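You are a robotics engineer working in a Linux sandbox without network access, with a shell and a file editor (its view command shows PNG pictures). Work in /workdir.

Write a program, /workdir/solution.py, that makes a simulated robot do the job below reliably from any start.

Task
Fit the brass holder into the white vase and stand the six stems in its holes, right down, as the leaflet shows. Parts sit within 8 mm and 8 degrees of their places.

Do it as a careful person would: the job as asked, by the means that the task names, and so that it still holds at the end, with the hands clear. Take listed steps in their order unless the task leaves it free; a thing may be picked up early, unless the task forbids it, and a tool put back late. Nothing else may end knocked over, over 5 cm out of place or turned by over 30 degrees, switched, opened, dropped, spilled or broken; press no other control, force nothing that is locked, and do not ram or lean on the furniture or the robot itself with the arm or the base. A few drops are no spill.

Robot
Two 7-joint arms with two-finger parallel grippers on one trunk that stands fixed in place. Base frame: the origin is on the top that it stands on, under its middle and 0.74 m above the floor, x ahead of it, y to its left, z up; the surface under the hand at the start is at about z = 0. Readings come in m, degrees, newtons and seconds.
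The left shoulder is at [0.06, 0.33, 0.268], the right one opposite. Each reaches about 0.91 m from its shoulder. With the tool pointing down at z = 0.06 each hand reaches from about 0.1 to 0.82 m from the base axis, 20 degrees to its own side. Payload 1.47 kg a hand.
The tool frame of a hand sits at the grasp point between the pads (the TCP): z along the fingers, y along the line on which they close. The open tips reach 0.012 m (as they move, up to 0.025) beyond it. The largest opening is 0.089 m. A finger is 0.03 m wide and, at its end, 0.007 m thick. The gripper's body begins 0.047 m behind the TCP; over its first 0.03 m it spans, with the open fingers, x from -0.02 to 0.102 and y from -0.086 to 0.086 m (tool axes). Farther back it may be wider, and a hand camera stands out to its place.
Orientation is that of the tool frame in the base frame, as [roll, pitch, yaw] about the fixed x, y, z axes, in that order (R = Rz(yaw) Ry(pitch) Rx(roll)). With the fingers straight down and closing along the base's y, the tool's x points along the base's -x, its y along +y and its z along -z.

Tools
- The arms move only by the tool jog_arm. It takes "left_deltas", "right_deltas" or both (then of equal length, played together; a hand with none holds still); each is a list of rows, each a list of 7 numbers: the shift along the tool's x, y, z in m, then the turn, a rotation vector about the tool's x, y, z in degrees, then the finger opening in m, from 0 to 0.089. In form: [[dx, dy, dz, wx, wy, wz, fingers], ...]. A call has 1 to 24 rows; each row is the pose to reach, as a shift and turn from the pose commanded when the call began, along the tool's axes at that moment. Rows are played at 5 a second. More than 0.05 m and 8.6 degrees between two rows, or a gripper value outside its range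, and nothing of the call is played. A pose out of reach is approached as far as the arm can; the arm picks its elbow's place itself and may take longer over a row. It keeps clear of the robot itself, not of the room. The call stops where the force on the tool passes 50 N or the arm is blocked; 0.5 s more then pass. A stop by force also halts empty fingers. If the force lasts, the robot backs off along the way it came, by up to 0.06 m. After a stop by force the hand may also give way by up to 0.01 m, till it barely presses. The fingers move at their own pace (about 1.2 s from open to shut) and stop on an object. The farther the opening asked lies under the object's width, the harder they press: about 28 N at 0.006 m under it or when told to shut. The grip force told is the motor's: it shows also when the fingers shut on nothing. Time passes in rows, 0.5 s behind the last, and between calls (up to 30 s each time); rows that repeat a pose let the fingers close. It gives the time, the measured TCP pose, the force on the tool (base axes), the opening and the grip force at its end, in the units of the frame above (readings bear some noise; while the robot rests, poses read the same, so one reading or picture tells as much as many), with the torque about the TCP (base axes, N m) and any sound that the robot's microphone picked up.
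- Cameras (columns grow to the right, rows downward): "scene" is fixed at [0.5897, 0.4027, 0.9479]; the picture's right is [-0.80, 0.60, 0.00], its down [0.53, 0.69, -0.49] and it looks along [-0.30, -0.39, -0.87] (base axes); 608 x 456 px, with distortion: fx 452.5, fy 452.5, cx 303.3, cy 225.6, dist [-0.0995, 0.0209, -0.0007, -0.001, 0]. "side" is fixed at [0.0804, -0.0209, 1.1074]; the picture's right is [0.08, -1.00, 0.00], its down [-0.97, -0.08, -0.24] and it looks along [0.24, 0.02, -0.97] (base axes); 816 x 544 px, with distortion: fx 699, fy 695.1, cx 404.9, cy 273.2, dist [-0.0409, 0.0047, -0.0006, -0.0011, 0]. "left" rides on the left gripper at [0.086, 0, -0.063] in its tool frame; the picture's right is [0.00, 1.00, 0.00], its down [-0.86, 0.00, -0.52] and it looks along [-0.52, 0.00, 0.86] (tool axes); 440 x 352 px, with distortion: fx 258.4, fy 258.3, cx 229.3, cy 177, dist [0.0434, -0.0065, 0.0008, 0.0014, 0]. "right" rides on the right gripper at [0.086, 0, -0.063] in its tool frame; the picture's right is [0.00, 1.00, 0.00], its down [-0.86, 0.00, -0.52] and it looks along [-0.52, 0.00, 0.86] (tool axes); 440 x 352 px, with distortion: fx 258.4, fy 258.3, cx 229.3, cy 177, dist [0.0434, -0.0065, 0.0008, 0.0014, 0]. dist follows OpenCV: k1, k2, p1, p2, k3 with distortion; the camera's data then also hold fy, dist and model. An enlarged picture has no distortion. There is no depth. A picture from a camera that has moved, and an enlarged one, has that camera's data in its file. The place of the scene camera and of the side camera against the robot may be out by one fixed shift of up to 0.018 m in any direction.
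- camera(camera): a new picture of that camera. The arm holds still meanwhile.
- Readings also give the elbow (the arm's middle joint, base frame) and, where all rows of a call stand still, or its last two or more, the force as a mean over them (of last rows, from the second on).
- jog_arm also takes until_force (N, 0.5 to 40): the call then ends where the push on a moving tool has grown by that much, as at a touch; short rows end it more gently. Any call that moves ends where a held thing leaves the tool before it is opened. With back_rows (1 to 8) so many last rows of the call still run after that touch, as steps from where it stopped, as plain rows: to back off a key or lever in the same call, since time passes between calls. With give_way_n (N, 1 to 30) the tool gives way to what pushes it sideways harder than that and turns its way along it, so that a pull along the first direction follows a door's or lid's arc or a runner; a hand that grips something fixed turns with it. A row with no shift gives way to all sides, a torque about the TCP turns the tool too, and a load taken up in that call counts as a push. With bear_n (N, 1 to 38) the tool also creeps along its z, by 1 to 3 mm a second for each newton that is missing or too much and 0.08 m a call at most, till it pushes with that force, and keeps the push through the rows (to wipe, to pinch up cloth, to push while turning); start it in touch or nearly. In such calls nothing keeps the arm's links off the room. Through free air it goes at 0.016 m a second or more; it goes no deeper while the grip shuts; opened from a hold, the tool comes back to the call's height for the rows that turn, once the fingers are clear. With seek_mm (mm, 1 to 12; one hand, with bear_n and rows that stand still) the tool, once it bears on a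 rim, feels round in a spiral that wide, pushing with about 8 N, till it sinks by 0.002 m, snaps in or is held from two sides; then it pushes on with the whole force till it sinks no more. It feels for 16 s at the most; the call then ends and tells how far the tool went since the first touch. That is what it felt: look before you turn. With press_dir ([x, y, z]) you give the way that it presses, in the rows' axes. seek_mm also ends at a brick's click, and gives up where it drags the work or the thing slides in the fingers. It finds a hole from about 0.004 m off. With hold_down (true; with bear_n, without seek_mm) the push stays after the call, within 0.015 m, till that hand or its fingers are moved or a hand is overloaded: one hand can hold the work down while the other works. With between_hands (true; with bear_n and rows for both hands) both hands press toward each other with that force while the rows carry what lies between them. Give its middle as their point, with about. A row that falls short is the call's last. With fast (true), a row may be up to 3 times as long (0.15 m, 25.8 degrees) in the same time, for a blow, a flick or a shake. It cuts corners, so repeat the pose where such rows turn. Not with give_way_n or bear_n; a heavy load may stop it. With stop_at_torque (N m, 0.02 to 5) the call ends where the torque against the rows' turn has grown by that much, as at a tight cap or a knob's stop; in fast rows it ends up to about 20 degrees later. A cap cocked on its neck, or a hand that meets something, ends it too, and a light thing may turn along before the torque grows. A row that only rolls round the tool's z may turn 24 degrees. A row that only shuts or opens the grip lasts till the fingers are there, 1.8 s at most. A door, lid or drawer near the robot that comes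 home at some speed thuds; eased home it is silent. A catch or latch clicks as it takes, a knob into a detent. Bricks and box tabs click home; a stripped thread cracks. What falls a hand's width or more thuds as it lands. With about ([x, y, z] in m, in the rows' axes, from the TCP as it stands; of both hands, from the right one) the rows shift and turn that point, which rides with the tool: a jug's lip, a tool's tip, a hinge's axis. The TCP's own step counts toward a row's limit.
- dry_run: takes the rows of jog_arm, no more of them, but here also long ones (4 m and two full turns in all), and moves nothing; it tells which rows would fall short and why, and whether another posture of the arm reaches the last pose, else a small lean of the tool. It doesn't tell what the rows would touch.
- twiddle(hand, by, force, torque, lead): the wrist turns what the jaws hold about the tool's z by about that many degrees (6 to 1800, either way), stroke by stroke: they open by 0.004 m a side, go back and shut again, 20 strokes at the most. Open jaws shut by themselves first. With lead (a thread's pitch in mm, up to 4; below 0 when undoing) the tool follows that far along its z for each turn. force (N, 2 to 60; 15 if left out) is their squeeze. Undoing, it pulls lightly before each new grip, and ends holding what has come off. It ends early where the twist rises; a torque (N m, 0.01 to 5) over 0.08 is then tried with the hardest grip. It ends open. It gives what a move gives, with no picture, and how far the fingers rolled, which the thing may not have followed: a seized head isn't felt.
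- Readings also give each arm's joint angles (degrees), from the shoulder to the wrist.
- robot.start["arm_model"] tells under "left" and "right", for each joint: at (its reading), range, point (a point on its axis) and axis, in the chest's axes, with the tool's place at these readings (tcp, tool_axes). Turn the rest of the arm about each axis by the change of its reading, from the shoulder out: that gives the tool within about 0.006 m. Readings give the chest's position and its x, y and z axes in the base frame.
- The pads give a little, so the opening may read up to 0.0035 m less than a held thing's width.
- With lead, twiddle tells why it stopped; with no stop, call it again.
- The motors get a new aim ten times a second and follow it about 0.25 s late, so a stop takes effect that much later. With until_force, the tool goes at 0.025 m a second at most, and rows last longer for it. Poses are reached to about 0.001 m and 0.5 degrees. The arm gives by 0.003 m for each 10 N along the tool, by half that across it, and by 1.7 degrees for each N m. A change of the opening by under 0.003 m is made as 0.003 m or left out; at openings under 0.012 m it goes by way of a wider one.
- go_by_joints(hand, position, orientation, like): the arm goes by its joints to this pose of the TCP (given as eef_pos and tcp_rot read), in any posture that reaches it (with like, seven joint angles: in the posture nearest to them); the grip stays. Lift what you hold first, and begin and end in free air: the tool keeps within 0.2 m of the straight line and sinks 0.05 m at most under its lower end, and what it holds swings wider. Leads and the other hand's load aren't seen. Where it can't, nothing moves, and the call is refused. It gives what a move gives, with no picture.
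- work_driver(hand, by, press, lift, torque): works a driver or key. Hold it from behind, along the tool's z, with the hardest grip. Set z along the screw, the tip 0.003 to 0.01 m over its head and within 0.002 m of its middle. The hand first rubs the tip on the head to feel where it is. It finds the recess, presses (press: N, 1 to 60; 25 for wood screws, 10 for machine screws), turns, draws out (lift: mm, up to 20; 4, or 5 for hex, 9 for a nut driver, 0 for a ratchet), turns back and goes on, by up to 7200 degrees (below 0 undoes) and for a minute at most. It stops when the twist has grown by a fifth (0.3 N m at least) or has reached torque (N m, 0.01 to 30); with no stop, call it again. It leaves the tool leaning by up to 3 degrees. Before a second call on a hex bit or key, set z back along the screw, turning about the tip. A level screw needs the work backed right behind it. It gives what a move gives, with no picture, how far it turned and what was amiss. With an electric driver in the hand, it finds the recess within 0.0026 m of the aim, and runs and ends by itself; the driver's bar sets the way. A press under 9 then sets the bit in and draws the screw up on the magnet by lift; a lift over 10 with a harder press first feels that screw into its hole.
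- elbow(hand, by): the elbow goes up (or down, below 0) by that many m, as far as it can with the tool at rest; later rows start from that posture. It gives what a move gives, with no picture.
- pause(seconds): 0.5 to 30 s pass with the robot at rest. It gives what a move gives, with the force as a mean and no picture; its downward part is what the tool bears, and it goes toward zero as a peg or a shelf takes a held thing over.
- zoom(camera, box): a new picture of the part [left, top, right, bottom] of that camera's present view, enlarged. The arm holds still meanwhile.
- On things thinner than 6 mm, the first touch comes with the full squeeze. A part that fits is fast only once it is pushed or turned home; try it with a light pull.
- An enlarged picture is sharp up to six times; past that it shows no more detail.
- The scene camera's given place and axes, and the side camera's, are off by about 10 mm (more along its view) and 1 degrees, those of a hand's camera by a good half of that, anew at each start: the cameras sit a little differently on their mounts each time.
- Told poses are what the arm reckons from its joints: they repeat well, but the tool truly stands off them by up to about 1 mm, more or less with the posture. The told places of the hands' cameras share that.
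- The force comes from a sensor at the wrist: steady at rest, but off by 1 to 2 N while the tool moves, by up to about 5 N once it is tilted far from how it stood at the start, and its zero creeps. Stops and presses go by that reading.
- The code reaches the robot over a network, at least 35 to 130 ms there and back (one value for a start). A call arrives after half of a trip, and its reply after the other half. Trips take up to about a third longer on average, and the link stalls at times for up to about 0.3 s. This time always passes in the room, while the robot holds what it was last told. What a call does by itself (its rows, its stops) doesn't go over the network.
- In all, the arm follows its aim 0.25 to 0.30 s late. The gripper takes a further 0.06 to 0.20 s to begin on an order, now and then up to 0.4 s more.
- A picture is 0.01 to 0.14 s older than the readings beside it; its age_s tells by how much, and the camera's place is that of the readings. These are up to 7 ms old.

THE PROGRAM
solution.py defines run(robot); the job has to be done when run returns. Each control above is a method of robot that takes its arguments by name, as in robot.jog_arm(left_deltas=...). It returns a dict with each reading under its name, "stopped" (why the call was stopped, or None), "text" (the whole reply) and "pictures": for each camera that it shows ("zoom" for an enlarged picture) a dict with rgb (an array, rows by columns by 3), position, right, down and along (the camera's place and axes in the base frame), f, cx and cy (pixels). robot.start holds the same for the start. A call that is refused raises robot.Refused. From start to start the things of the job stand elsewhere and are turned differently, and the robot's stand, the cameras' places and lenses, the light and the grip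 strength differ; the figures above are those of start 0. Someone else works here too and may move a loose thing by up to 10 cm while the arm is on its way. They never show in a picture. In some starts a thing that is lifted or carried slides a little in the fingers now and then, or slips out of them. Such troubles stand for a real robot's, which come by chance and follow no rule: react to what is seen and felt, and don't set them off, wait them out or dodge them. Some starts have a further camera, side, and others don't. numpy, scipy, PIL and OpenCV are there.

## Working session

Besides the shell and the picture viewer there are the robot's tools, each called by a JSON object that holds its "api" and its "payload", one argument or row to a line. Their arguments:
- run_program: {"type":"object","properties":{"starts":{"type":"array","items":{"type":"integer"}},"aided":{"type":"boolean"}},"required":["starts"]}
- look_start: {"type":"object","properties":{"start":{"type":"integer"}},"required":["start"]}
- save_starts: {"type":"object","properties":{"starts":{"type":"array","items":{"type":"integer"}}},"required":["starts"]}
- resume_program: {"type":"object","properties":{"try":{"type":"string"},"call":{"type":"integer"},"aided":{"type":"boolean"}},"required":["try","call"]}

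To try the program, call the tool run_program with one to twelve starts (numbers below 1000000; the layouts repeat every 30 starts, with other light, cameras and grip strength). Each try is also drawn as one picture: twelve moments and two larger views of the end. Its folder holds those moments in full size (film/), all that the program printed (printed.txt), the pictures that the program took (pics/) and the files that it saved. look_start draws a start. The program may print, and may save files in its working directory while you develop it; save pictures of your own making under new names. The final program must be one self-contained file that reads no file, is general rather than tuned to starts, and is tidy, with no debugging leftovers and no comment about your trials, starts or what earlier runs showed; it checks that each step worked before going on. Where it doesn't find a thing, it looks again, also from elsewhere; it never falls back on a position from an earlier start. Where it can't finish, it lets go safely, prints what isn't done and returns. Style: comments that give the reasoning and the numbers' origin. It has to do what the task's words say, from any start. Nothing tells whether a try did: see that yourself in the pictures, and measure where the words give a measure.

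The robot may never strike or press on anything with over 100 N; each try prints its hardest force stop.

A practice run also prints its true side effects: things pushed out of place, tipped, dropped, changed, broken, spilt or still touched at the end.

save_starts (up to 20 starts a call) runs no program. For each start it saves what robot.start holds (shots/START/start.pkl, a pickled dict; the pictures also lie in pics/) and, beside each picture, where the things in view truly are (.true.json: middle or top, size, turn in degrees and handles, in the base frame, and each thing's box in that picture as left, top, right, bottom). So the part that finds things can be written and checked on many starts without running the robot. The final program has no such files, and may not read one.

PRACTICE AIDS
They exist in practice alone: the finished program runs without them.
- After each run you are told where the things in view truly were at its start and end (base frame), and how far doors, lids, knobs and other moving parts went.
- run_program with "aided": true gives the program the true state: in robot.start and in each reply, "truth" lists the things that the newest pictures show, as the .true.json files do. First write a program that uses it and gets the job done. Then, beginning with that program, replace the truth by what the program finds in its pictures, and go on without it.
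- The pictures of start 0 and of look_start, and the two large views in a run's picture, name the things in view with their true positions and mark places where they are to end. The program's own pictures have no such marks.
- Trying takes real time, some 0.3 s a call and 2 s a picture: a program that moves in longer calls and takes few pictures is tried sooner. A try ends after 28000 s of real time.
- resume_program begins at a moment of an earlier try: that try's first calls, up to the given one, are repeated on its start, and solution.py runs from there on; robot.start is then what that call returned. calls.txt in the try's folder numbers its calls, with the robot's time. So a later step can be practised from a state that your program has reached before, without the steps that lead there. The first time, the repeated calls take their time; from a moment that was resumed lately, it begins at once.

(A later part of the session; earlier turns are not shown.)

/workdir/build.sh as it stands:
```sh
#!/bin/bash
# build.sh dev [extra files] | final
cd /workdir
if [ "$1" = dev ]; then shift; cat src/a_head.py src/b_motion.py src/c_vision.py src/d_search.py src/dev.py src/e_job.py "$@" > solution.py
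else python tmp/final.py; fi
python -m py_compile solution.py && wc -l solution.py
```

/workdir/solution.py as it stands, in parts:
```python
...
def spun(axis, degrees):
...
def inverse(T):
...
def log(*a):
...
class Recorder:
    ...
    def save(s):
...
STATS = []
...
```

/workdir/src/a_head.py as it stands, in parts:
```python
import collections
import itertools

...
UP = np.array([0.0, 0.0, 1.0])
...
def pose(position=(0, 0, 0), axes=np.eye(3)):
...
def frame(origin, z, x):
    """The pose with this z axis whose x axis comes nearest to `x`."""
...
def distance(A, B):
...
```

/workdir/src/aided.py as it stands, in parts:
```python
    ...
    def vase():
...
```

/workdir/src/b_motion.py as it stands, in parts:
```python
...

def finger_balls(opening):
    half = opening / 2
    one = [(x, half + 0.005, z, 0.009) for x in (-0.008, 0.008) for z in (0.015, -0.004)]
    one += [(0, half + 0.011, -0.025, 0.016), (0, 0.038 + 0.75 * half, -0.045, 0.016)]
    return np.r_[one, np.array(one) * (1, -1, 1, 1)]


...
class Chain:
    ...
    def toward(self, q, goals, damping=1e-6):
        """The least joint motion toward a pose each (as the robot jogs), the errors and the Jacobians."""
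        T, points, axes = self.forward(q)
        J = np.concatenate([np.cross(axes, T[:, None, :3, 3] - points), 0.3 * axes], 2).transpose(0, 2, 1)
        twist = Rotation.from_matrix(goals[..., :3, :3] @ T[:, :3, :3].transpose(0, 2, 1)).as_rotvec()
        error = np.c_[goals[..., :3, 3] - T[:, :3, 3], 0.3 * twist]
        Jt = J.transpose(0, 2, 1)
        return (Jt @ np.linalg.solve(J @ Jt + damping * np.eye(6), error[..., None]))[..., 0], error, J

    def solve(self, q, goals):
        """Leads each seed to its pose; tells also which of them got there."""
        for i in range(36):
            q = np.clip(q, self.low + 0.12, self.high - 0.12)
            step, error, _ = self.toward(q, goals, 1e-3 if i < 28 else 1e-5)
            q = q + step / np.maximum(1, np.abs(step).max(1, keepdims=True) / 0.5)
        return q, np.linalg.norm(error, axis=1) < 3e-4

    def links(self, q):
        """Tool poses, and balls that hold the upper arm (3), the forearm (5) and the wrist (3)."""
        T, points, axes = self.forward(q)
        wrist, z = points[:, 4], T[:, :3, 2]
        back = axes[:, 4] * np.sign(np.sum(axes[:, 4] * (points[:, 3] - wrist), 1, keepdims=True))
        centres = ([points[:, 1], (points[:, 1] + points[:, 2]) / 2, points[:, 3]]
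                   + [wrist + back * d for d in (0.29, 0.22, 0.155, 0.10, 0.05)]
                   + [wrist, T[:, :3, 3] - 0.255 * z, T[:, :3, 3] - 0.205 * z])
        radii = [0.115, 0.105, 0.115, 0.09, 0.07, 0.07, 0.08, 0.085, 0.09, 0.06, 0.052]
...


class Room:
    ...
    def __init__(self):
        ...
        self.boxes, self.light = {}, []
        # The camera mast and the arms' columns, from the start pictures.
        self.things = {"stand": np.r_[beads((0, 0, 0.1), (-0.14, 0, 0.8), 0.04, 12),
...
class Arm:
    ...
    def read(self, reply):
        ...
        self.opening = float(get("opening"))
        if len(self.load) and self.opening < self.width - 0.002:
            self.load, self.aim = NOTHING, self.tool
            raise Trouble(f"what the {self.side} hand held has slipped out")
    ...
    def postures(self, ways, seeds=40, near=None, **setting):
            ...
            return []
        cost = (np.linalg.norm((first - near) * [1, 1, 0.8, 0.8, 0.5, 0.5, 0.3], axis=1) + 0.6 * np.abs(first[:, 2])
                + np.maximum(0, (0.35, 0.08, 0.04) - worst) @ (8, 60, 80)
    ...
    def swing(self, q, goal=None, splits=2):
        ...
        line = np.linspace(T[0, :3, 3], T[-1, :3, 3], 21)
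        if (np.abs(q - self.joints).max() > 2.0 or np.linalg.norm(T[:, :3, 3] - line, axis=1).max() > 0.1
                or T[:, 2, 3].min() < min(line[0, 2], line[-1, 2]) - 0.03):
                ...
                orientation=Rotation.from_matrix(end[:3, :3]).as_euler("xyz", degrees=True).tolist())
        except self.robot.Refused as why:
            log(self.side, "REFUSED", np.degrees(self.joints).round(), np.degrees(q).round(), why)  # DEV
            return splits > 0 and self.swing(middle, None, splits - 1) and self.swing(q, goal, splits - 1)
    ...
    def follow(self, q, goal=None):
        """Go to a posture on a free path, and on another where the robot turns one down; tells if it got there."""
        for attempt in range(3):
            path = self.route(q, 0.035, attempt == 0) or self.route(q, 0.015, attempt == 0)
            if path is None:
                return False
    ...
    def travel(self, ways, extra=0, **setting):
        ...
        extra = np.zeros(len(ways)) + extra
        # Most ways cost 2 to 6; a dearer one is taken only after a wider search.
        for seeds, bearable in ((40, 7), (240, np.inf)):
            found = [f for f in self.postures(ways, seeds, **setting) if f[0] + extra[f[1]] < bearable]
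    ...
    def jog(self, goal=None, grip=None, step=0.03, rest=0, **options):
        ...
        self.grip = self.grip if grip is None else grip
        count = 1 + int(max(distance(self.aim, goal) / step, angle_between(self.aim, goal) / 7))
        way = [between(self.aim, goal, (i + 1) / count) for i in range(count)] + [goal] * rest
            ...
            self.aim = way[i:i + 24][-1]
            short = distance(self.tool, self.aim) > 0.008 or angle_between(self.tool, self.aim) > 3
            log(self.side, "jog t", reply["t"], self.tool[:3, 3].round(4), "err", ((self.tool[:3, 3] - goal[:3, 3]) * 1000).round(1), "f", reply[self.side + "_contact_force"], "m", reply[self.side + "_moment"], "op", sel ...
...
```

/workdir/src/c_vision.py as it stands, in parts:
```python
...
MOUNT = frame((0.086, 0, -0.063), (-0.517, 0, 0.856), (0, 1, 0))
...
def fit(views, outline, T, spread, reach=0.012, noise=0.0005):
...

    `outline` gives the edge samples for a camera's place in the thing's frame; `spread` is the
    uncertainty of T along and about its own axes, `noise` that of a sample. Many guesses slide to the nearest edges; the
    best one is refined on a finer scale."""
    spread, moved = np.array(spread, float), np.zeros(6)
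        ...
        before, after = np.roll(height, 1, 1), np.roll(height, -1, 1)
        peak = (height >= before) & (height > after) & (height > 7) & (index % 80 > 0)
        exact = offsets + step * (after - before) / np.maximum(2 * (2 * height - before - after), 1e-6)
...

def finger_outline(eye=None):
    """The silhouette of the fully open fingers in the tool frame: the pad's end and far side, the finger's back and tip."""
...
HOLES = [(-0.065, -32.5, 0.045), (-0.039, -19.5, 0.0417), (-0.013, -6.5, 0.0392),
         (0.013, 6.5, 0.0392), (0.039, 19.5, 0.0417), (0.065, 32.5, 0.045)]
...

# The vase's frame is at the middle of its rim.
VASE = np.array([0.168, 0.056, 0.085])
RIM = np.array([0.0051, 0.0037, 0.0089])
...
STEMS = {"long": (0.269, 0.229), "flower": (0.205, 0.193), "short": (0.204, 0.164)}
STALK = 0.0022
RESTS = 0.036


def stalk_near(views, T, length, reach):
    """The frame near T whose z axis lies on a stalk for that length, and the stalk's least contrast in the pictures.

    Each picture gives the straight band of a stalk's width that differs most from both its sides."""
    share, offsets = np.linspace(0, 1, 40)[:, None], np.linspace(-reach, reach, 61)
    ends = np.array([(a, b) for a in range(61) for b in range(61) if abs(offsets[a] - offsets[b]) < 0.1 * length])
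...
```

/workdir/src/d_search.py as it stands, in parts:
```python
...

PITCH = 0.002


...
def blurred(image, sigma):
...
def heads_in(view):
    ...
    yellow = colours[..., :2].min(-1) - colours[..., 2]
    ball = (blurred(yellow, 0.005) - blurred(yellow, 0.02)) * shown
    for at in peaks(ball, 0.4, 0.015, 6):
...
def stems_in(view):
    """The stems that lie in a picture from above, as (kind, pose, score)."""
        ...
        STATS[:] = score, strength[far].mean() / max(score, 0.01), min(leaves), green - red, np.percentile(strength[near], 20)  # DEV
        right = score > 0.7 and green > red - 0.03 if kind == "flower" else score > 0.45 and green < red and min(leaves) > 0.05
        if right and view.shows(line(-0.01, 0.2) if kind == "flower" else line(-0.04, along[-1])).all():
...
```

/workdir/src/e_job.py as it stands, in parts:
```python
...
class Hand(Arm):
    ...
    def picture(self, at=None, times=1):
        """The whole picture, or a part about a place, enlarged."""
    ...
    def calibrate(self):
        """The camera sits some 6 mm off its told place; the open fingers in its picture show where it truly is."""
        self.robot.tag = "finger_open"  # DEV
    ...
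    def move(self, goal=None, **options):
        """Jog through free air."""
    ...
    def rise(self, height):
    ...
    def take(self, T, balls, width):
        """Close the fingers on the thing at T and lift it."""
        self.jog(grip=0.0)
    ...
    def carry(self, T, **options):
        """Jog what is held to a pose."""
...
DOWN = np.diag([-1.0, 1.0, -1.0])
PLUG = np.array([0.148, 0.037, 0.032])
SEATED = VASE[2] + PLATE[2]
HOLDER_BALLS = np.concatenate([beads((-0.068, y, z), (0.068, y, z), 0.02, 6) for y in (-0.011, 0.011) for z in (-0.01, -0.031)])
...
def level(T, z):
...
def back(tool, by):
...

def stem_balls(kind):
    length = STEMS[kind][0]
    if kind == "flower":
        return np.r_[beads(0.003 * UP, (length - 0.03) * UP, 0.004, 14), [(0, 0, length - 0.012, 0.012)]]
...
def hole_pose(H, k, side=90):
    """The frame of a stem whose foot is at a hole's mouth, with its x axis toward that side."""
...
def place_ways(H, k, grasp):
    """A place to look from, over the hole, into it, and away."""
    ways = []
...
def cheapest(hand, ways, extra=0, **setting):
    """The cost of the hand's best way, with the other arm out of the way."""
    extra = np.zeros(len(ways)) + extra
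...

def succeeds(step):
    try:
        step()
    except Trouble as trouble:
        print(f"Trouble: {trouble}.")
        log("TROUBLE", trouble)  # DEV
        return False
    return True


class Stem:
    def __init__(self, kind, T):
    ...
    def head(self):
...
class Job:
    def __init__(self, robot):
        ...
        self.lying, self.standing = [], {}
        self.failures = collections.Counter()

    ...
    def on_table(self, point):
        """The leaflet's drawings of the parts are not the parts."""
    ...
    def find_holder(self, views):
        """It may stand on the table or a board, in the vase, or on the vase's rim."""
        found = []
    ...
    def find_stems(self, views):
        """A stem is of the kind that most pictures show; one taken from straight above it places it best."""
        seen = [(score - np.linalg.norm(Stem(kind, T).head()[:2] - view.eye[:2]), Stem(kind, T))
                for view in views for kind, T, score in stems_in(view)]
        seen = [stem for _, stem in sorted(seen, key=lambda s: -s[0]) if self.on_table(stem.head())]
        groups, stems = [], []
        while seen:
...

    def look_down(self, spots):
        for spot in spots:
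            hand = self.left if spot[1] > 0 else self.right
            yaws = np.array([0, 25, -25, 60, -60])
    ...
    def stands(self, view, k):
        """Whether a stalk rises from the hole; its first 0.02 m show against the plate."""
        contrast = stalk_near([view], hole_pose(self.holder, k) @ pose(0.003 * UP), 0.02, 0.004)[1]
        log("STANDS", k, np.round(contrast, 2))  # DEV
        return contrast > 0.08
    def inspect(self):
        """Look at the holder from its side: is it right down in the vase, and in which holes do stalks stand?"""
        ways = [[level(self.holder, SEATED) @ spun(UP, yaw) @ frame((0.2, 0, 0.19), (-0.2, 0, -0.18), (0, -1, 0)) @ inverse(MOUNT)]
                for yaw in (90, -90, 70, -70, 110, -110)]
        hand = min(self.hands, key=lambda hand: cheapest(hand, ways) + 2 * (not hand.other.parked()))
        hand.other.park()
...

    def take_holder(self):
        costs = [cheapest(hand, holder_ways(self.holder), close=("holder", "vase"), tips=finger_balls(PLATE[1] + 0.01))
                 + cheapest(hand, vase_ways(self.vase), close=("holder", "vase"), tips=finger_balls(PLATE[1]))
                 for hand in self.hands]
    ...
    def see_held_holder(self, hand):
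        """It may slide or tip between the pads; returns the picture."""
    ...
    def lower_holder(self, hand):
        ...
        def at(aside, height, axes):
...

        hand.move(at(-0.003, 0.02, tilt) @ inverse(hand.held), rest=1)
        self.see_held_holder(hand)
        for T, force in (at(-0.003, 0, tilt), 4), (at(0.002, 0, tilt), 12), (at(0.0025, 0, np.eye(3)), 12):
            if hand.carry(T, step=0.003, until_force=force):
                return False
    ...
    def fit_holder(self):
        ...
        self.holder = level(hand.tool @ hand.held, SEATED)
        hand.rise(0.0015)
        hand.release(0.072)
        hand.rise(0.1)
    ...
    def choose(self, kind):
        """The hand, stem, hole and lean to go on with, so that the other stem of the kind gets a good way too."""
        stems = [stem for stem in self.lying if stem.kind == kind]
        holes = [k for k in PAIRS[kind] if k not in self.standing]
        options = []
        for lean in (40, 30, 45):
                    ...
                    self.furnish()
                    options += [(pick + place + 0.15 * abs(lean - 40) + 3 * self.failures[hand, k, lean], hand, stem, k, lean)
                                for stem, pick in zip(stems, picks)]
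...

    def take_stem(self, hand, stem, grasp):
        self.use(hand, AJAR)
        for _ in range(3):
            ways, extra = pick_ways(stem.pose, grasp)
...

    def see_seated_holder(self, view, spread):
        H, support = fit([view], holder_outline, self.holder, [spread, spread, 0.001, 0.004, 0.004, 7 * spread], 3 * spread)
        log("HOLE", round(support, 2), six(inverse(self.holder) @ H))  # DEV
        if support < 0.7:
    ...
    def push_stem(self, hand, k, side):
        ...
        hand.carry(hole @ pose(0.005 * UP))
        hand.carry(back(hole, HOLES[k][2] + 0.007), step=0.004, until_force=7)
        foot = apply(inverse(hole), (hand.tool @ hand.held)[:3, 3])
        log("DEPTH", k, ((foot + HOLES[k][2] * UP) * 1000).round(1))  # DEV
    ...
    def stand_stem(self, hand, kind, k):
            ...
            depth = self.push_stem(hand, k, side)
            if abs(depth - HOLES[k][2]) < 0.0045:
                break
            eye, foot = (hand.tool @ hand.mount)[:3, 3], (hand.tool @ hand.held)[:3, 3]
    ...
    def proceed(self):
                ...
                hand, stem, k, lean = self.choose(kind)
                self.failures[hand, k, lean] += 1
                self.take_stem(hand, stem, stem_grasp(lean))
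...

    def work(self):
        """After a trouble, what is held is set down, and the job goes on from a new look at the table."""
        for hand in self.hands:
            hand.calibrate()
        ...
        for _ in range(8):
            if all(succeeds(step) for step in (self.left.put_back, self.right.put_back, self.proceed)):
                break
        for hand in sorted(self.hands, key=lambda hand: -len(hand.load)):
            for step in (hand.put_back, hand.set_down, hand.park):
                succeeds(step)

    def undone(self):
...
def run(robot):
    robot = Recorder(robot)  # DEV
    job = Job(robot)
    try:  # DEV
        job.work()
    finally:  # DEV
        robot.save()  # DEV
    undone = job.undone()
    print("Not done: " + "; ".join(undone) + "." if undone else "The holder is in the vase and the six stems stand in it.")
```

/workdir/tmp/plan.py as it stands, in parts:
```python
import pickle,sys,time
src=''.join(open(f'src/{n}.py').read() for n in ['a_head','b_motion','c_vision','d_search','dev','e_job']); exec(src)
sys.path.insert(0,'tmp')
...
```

View /workdir/runs/019_start134/film.png

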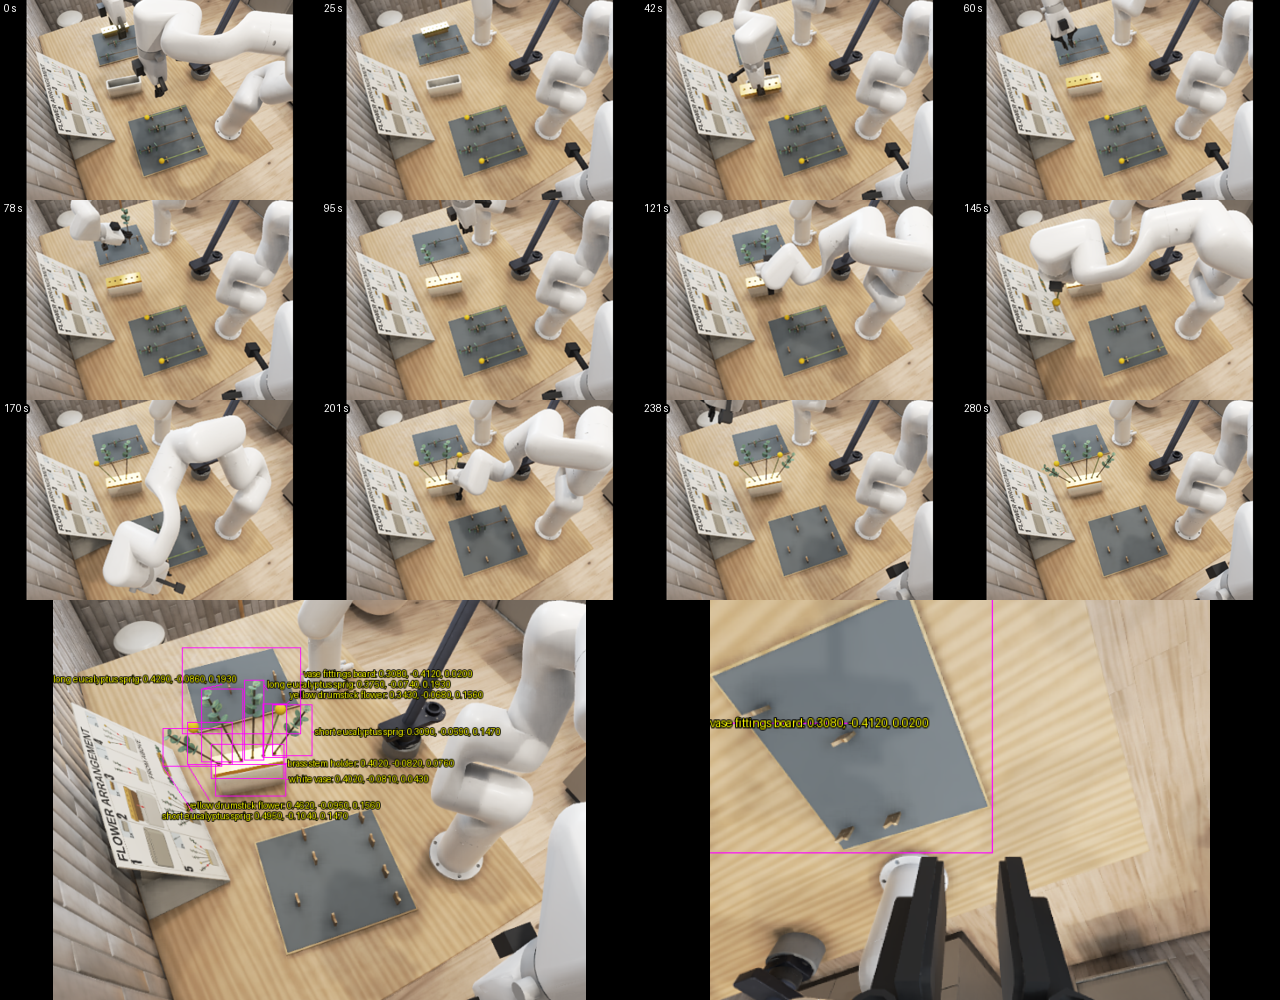

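```bash
cd /workdir && cp -r src src_bak2 && python - <<'E'
def edit(p, pairs):
    s=open(p).read()
    for old,new in pairs:
        assert s.count(old)==1,(p,old,s.count(old))
        s=s.replace(old,new)
    open(p,'w').write(s)

edit('src/a_head.py',[('import collections\n','''"""Fit the brass holder into the white vase, then stand the six stems in it in the leaflet's order.

Only the hands' cameras are used: they can be calibrated on the fingers, and up close they show a part
and its place in one picture. The parts' outlines are fitted to the pictures' edges, every contact is
made with a small force limit, and each step is checked by sight or touch. After any trouble the hand
sets down what it holds, and the job goes on from a new look at the table.

Poses are 4 x 4 matrices in the base frame. Lengths are in m, and the parts' sizes are as measured.
"""
import collections
''')])

edit('src/b_motion.py',[
('''def finger_balls(opening):
''','''def finger_balls(opening):
    """Pads (0.03 m wide, 0.007 m thick) and links in the tool frame."""
'''),
('''        """The least joint motion toward a pose each (as the robot jogs), the errors and the Jacobians."""
''','''        """The least joint motion toward a pose each (as the robot jogs), the errors and the Jacobians.

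        A radian of the tool's turn counts as 0.3 m, about the length from the wrist to the fingertips."""
'''),
('''        """Leads each seed to its pose; tells also which of them got there."""''',
 '''        """Leads each seed to its pose, 0.12 rad clear of the joints' ends; tells also which of them got there."""'''),
('''        """Tool poses, and balls that hold the upper arm (3), the forearm (5) and the wrist (3)."""''',
 '''        """Tool poses, and balls that hold the upper arm (3), the forearm (5) and the wrist (3), sized from pictures."""'''),
("# The camera mast and the arms' columns, from the start pictures.","# The robot's own camera mast and the arms' columns, as the fixed cameras show them."),
('''        if len(self.load) and self.opening < self.width - 0.002:
''','''        # Fingers that were told to shut close up as soon as nothing is between them.
        if len(self.load) and self.opening < self.width - 0.002:
'''),
('''        cost = (np.linalg.norm((first - near)''','''        # Cheap is little motion (of the big joints above all), reserve in the three measures, and a high elbow.
        cost = (np.linalg.norm((first - near)'''),
('''        if (np.abs(q - self.joints).max() > 2.0''','''        # The robot allows the tool 0.2 m off the straight line and 0.05 m under its lower end; about half is used.
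        if (np.abs(q - self.joints).max() > 2.0'''),
("        except self.robot.Refused as why:\n","        except self.robot.Refused:\n"),
('''np.degrees(q).round(), why)  # DEV''','''np.degrees(q).round())  # DEV'''),
('''        """Go to a posture on a free path, and on another where the robot turns one down; tells if it got there."""
''','''        """Go to a posture on a free path, and on another where the robot turns one down; tells if it got there.

        The path keeps 0.035 m off things, or 0.015 m where it is tight."""
'''),
("        # Most ways cost 2 to 6; a dearer one is taken only after a wider search.\n","        # An awkward way is taken only after a wider search.\n"),
('''        count = 1 + int(max(distance(self.aim, goal) / step''','''        # A call takes 24 rows, each of at most 0.05 m and 8.6 degrees.
        count = 1 + int(max(distance(self.aim, goal) / step'''),
('''            short = distance(self.tool''','''            # The arm gives by 0.003 m for each 10 N and by 1.7 degrees for each N m; this is well over that.
            short = distance(self.tool'''),
])

edit('src/c_vision.py',[
('''    `outline` gives the edge samples for a camera's place in the thing's frame; `spread` is the
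    uncertainty of T along and about its own axes, `noise` that of a sample. Many guesses slide to the nearest edges; the
    best one is refined on a finer scale."""''','''    `outline` gives the edge samples for a camera's place in the thing's frame; `spread` is the uncertainty
    of T along and about its own axes, `noise` that of a sample. Many guesses slide to the nearest edges, and
    the best one is refined on a finer scale. Shadows and glints hide up to a fifth of a true outline, so a
    share over 0.7 or 0.8 means that the thing is there."""'''),
('''        peak = (height >= before)''','''        # Steps under 7 grey levels are the picture's grain.
        peak = (height >= before)'''),
('''    Each picture gives the straight band of a stalk's width that differs most from both its sides."""''',
 '''    Each picture gives the straight band of a stalk's width that differs most from both its sides.
    A stalk's contrast is over 0.1, that of bare brass or board about 0.01."""'''),
('''STALK = 0.0022
RESTS = 0.036
''','''# A stalk's radius, and the height at which it lies on its rests.
STALK = 0.0022
RESTS = 0.036
'''),
('''# The vase's frame is at the middle of its rim.
''','''# The vase's frame is at the middle of its rim. Of the rim: its outer and inner rounding, and its width.
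'''),
])

edit('src/d_search.py',[
('''PITCH = 0.002
''','''# The grid of the views from above: about a pixel of a hand's camera at 0.4 m, and half a stalk's width.
PITCH = 0.002
'''),
('''    ball = (blurred(yellow, 0.005)''','''    # A ball is a spot of 0.024 m that is far yellower than what lies round it.
    ball = (blurred(yellow, 0.005)'''),
('''        right = score > 0.7''','''        # A flower has a bright green stalk; a sprig has a duller brown one, and leaves on both its sides.
        right = score > 0.7'''),
])

edit('src/e_job.py',[
("The camera sits some 6 mm off its told place;","The camera sits some 0.006 m off its told place;"),
('''        """Close the fingers on the thing at T and lift it."""''','''        """Close the fingers on the thing at T; their opening tells if they have it."""'''),
('''PLUG = np.array([0.148, 0.037, 0.032])
SEATED''','''# The holder's plug under its plate, and the height of the plate's top when it lies on the vase's rim.
PLUG = np.array([0.148, 0.037, 0.032])
SEATED'''),
('''def stem_balls(kind):
''','''def stem_balls(kind):
    """The stalk, and the ball or the leaves, in the stem's frame."""
'''),
('''    """A place to look from, over the hole, into it, and away."""''','''    """A place to look from, over the hole, into it, and away; and each side's extra cost."""'''),
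('''    """The cost of the hand's best way, with the other arm out of the way."""''','''    """The cost of the hand's best way, with the other arm out of the way; 99 if it has none."""'''),
('''def succeeds(step):
    try:
        step()
    except Trouble as trouble:
        print(f"Trouble: {trouble}.")
        log("TROUBLE", trouble)  # DEV
        return False
    return True


''',''),
('''    def work(self):
        """After a trouble, what is held is set down, and the job goes on from a new look at the table."""
''','''    def succeeds(self, step):
        try:
            step()
        except (Trouble, self.robot.Refused) as trouble:
            print(f"Trouble: {trouble}.")
            log("TROUBLE", trouble)  # DEV
            return False
        return True

    def work(self):
        """After a trouble, what is held is set down, and the job goes on from a new look at the table."""
'''),
("if all(succeeds(step) for","if all(self.succeeds(step) for"),
('''        for hand in sorted(self.hands, key=lambda hand: -len(hand.load)):
            for step in (hand.put_back, hand.set_down, hand.park):
                succeeds(step)
''','''        # Done or not, the hands end empty and clear of the vase.
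        for hand in sorted(self.hands, key=lambda hand: -len(hand.load)):
            for step in (hand.put_back, hand.set_down, hand.park):
                self.succeeds(step)
'''),
("        self.failures = collections.Counter()","        self.attempts = collections.Counter()"),
("3 * self.failures[hand, k, lean]","3 * self.attempts[hand, k, lean]"),
("self.failures[hand, k, lean] += 1","self.attempts[hand, k, lean] += 1"),
('''        """It may stand on the table or a board, in the vase, or on the vase's rim."""''',
 '''        """Its top is at one of three heights: on the table or a board, in the vase, or on the vase's rim."""'''),
('''        seen = [(score - np.linalg.norm(Stem(kind, T).head()[:2] - view.eye[:2]), Stem(kind, T))
                for view in views for kind, T, score in stems_in(view)]
        seen = [stem for _, stem in sorted(seen, key=lambda s: -s[0]) if self.on_table(stem.head())]
''','''        found = [(Stem(kind, T), score, view.eye) for view in views for kind, T, score in stems_in(view)]
        found.sort(key=lambda f: np.linalg.norm((f[0].head() - f[2])[:2]) - f[1])
        seen = [stem for stem, _, _ in found if self.on_table(stem.head())]
'''),
('''    def look_down(self, spots):
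''','''    def look_down(self, spots):
        """Views straight down from those of the places that a hand gets to."""
'''),
('''        """Look at the holder from its side: is it right down in the vase, and in which holes do stalks stand?"""
''','''        """Look at the holder from its side: is it right down in the vase, and in which holes do stalks stand?

        The camera stands 0.2 m beside and above it, clear of the stems; 0.004 m is half of what the task allows."""
'''),
('''    def take_holder(self):
''','''    def take_holder(self):
        """Grip and lift the holder with the hand that gets best to both it and the vase; returns that hand."""
'''),
('''        hand.move(at(-0.003, 0.02, tilt)''','''        # More force than is given here means that the plug has met the rim; the vase slides with far less.
        hand.move(at(-0.003, 0.02, tilt)'''),
('''        hand.rise(0.0015)
''','''        # Ease the fingertips off the rim before they open, so that they do not drag the vase.
        hand.rise(0.0015)
'''),
('''        """The hand, stem, hole and lean to go on with, so that the other stem of the kind gets a good way too."""
''','''        """The hand, stem, hole and lean to go on with, so that the other stem of the kind gets a good way too.

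        A lean of 40 degrees is best for sight and room; others are weighed if it is awkward or has failed."""
'''),
('''    def take_stem(self, hand, stem, grasp):
''','''    def take_stem(self, hand, stem, grasp):
        """Place the stalk by two close pictures, and by two more if it lies far from where it was thought; then lift it."""
'''),
('''    def see_seated_holder(self, view, spread):
''','''    def see_seated_holder(self, view, spread):
        """The holder's pose as this view has it, so that the camera's errors are the same for the hole and the foot."""
'''),
('''        hand.carry(back(hole, HOLES[k][2] + 0.007), step=0.004, until_force=7)
''','''        # A stem slides in freely; it is aimed past the bore's bottom, so that only a touch ends the push.
        hand.carry(back(hole, HOLES[k][2] + 0.007), step=0.004, until_force=7)
'''),
('''            if abs(depth - HOLES[k][2]) < 0.0045:
''','''            # Within about half of the 0.008 m that the task allows, the touch was the bore's bottom.
            if abs(depth - HOLES[k][2]) < 0.0045:
'''),
('''        contrast = stalk_near([view], hole_pose(self.holder, k) @ pose(0.003 * UP), 0.02, 0.004)[1]
''','''        _, contrast = stalk_near([view], hole_pose(self.holder, k) @ pose(0.003 * UP), 0.02, 0.004)
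'''),
('''    job = Job(robot)
    try:  # DEV
        job.work()
    finally:  # DEV
        robot.save()  # DEV
''','''    job = Job(robot)
    job.work()
    robot.save()  # DEV
'''),
])
E
cat > tmp/final.py <<'E'
import re
s=''.join(open(f'src/{n}.py').read() for n in ['a_head','b_motion','c_vision','d_search','e_job'])
s=''.join(l for l in s.splitlines(True) if not l.rstrip().endswith('# DEV'))
s=re.sub(r'\n+(# -{20,} \w+\n)',r'\n\n\n\1',s)
assert not re.search(r'DEV|STATS|\blog\(|six\(|\.tag\b|truth',s.replace('np.log(',''))
open('solution.py','w').write(s)
E
./build.sh final; python -m pyflakes solution.py 2>&1 | head; awk 'length>128 {print FILENAME": "FNR": "length}' solution.py
```

```text
1379 solution.py
python3.13: No module named pyflakes
solution.py: 1089: 131
```

```bash
cd /workdir && sed -n 1089p solution.py; python - <<'E'
import ast,re,collections
s=open('solution.py').read(); t=ast.parse(s)
names=collections.Counter(re.findall(r'[A-Za-z_]\w*',s))
for n in ast.walk(t):
    if isinstance(n,(ast.FunctionDef,ast.ClassDef)) and names[n.name]<2: print('unused',n.name)
    if isinstance(n,ast.FunctionDef):
        st={x.id for x in ast.walk(n) if isinstance(x,ast.Name) and isinstance(x.ctx,ast.Store)}|{a.arg for a in n.args.args}
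        ld={x.id for x in ast.walk(n) if isinstance(x,ast.Name) and isinstance(x.ctx,ast.Load)}
        if st-ld-{'_','self'}: print(n.name,st-ld-{'_','self'})
for n in t.body:
    if isinstance(n,ast.Assign) and names[n.targets[0].id]<2: print('unused',n.targets[0].id)
E
grep -B7 "^SEAT" runs/019_start13[0-2]/log.txt | grep jog | sed 's/.*jog t//' | cut -c1-130 | head -12; grep -n -i -E "trial|\bruns?\b|\bstarts?\b|earlier|practice" solution.py
```

```text
        ways = [[level(self.holder, SEATED) @ spun(UP, yaw) @ frame((0.2, 0, 0.19), (-0.2, 0, -0.18), (0, -1, 0)) @ inverse(MOUNT)]
finger_outline {'eye'}
unused run
travel {'cost'}
 45.6 [ 0.3521 -0.2555  0.1565] err [-0.1  0.2  0.1] f [0.1, 0.3, -1.5] m [-0.05, 0.02, -0.01] op 0.052 None
 47.7 [ 0.3525 -0.2553  0.1365] err [0.4 0.4 0.1] f [0.0, 0.1, -1.6] m [-0.01, -0.01, -0.01] op 0.052 None
 48.9 [ 0.3474 -0.2591  0.1373] err [1.4 0.2 0.9] f [2.9, 0.4, -1.2] m [0.0, -0.13, -0.06] op 0.052 None
 50.2 [ 0.3523 -0.2505  0.1309] err [1.8 0.5 1.5] f [2.8, 0.8, -1.1] m [0.04, -0.17, 0.0] op 0.052 None
 52.5 [ 0.3527 -0.2501  0.1076] err [ 1.6  0.6 10.2] f [3.2, -0.4, -0.6] m [0.02, -0.01, 0.03] op 0.052 stopped in row 9 (right ha
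 44.5 [ 0.3025 -0.0167  0.1562] err [-0.3  0.   0.1] f [-0.1, -0.1, -1.1] m [0.03, -0.02, 0.01] op 0.052 None
 46.6 [ 0.3025 -0.0169  0.1359] err [-0.1 -0.1 -0. ] f [0.2, -0.5, -1.0] m [0.1, 0.04, 0.0] op 0.052 None
 47.9 [ 0.305  -0.0121  0.1361] err [-1.1 -1.4  0.2] f [-1.3, -4.0, 0.8] m [0.03, -0.03, -0.17] op 0.052 None
 49.3 [ 0.3053 -0.0216  0.1284] err [-1.  -1.6 -0.6] f [-2.6, -3.8, -0.4] m [-0.08, 0.1, 0.01] op 0.052 None
 50.4 [ 0.3058 -0.0217  0.1263] err [-0.2 -1.1 29.3] f [-1.3, -3.7, -0.1] m [-0.01, 0.08, -0.03] op 0.052 stopped in row 3 (right 
 60.8 [ 0.3038 -0.0158  0.1555] err [ 0.2  0.3 -0.5] f [-0.1, -0.6, -1.0] m [0.11, -0.02, 0.01] op 0.052 None
 63.0 [ 0.3032 -0.015   0.1358] err [-0.2  1.2 -0.1] f [0.1, -0.4, -1.1] m [0.09, 0.01, 0.0] op 0.052 None
131:    def __init__(self, start, side):
132:        model = start["arm_model"][side]
133:        chest = pose(start["chest position"], np.array(start["chest axes"]).T)
216:        self.chain = Chain(robot.start, side)
220:        self.read(robot.start)
364:        """Go to the start of the best of several ways; tells which that was. `extra` adds to each way's cost."""
749:    starts = head + across * np.arange(-0.004, 0.0041, 0.001)[:, None, None]
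750:    lines = starts + ways * along[:, None]
753:    return starts[i, j, 0], yaws[i], strength[i, j]
783:        self.lens = robot.start["pictures"][side]
1375:def run(robot):
```

```bash
cd /workdir && python - <<'E'
def edit(p, pairs):
    s=open(p).read()
    for old,new in pairs:
        assert s.count(old)==1,(p,old,s.count(old))
        s=s.replace(old,new)
    open(p,'w').write(s)
edit('src/e_job.py',[
('''        ways = [[level(self.holder, SEATED) @ spun(UP, yaw) @ frame((0.2, 0, 0.19), (-0.2, 0, -0.18), (0, -1, 0)) @ inverse(MOUNT)]
                for yaw in (90, -90, 70, -70, 110, -110)]
''','''        beside = frame((0.2, 0, 0.19), (-0.2, 0, -0.18), (0, -1, 0)) @ inverse(MOUNT)
        ways = [[level(self.holder, SEATED) @ spun(UP, yaw) @ beside] for yaw in (90, -90, 70, -70, 110, -110)]
'''),
("        # More force than is given here means that the plug has met the rim; the vase slides with far less.\n        hand.move(at(-0.003, 0.02, tilt) @ inverse(hand.held), rest=1)\n        self.see_held_holder(hand)\n",
 "        hand.move(at(-0.003, 0.02, tilt) @ inverse(hand.held), rest=1)\n        self.see_held_holder(hand)\n        # The corner enters without a touch, and the vase slides at about 4 N; more means that the plug is on the rim.\n"),
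])
edit('src/c_vision.py',[("def finger_outline(eye=None):","def finger_outline(_eye):"),
("Shadows and glints hide up to a fifth of a true outline, so a\n    share over 0.7 or 0.8 means that the thing is there.","Shadows and glints hide some of a true outline, so a share over\n    two thirds is taken to mean that the thing is there.")])
edit('tmp/final.py',[("open('solution.py','w')","s=s.replace('cost, way, q = min(found','_, way, q = min(found')\nopen('solution.py','w')")])
E
./build.sh final; cp solution.py tmp/final_v1.py; sed -n 1,30p solution.py; tail -45 solution.py
```

```text
1379 solution.py
"""Fit the brass holder into the white vase, then stand the six stems in it in the leaflet's order.

Only the hands' cameras are used: they can be calibrated on the fingers, and up close they show a part
and its place in one picture. The parts' outlines are fitted to the pictures' edges, every contact is
made with a small force limit, and each step is checked by sight or touch. After any trouble the hand
sets down what it holds, and the job goes on from a new look at the table.

Poses are 4 x 4 matrices in the base frame. Lengths are in m, and the parts' sizes are as measured.
"""
import collections
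import itertools

import cv2
import numpy as np
from scipy import ndimage
from scipy.optimize import least_squares
from scipy.spatial.transform import Rotation

UP = np.array([0.0, 0.0, 1.0])
OPEN = 0.089


class Trouble(Exception):
    """A step did not work; the text says what was seen or felt."""


# ---------------------------------------------------------------- geometry

def unit(v):
    v = np.asarray(v, float)
    def proceed(self):
        self.survey()
        if not self.seated:
            self.fit_holder()
        for kind in PAIRS:
            while any(stem.kind == kind for stem in self.lying):
                hand, stem, k, lean = self.choose(kind)
                self.attempts[hand, k, lean] += 1
                self.take_stem(hand, stem, stem_grasp(lean))
                self.stand_stem(hand, kind, k)
        self.inspect()
        if self.undone():
            raise Trouble("the last look shows that " + " and ".join(self.undone()))

    def succeeds(self, step):
        try:
            step()
        except (Trouble, self.robot.Refused) as trouble:
            print(f"Trouble: {trouble}.")
            return False
        return True

    def work(self):
        """After a trouble, what is held is set down, and the job goes on from a new look at the table."""
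        for hand in self.hands:
            hand.calibrate()
        self.find_leaflet([hand.view(hand.lens) for hand in self.hands])
        for _ in range(8):
            if all(self.succeeds(step) for step in (self.left.put_back, self.right.put_back, self.proceed)):
                break
        # Done or not, the hands end empty and clear of the vase.
        for hand in sorted(self.hands, key=lambda hand: -len(hand.load)):
            for step in (hand.put_back, hand.set_down, hand.park):
                self.succeeds(step)

    def undone(self):
        return ["the holder is not in the vase"] * (not self.seated) + [
            f"hole {k + 1} has no {kind} stem" for kind, holes in PAIRS.items() for k in holes if k not in self.standing]


def run(robot):
    job = Job(robot)
    job.work()
    undone = job.undone()
    print("Not done: " + "; ".join(undone) + "." if undone else "The holder is in the vase and the six stems stand in it.")
```

```bash
cd /workdir && grep -c least_squares solution.py; sed -i '/^from scipy.optimize import least_squares/d' src/a_head.py; grep -n least_squares src/{b_motion,c_vision,d_search,e_job,dev}.py; ./build.sh dev
```

```text
1
1458 solution.py
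```

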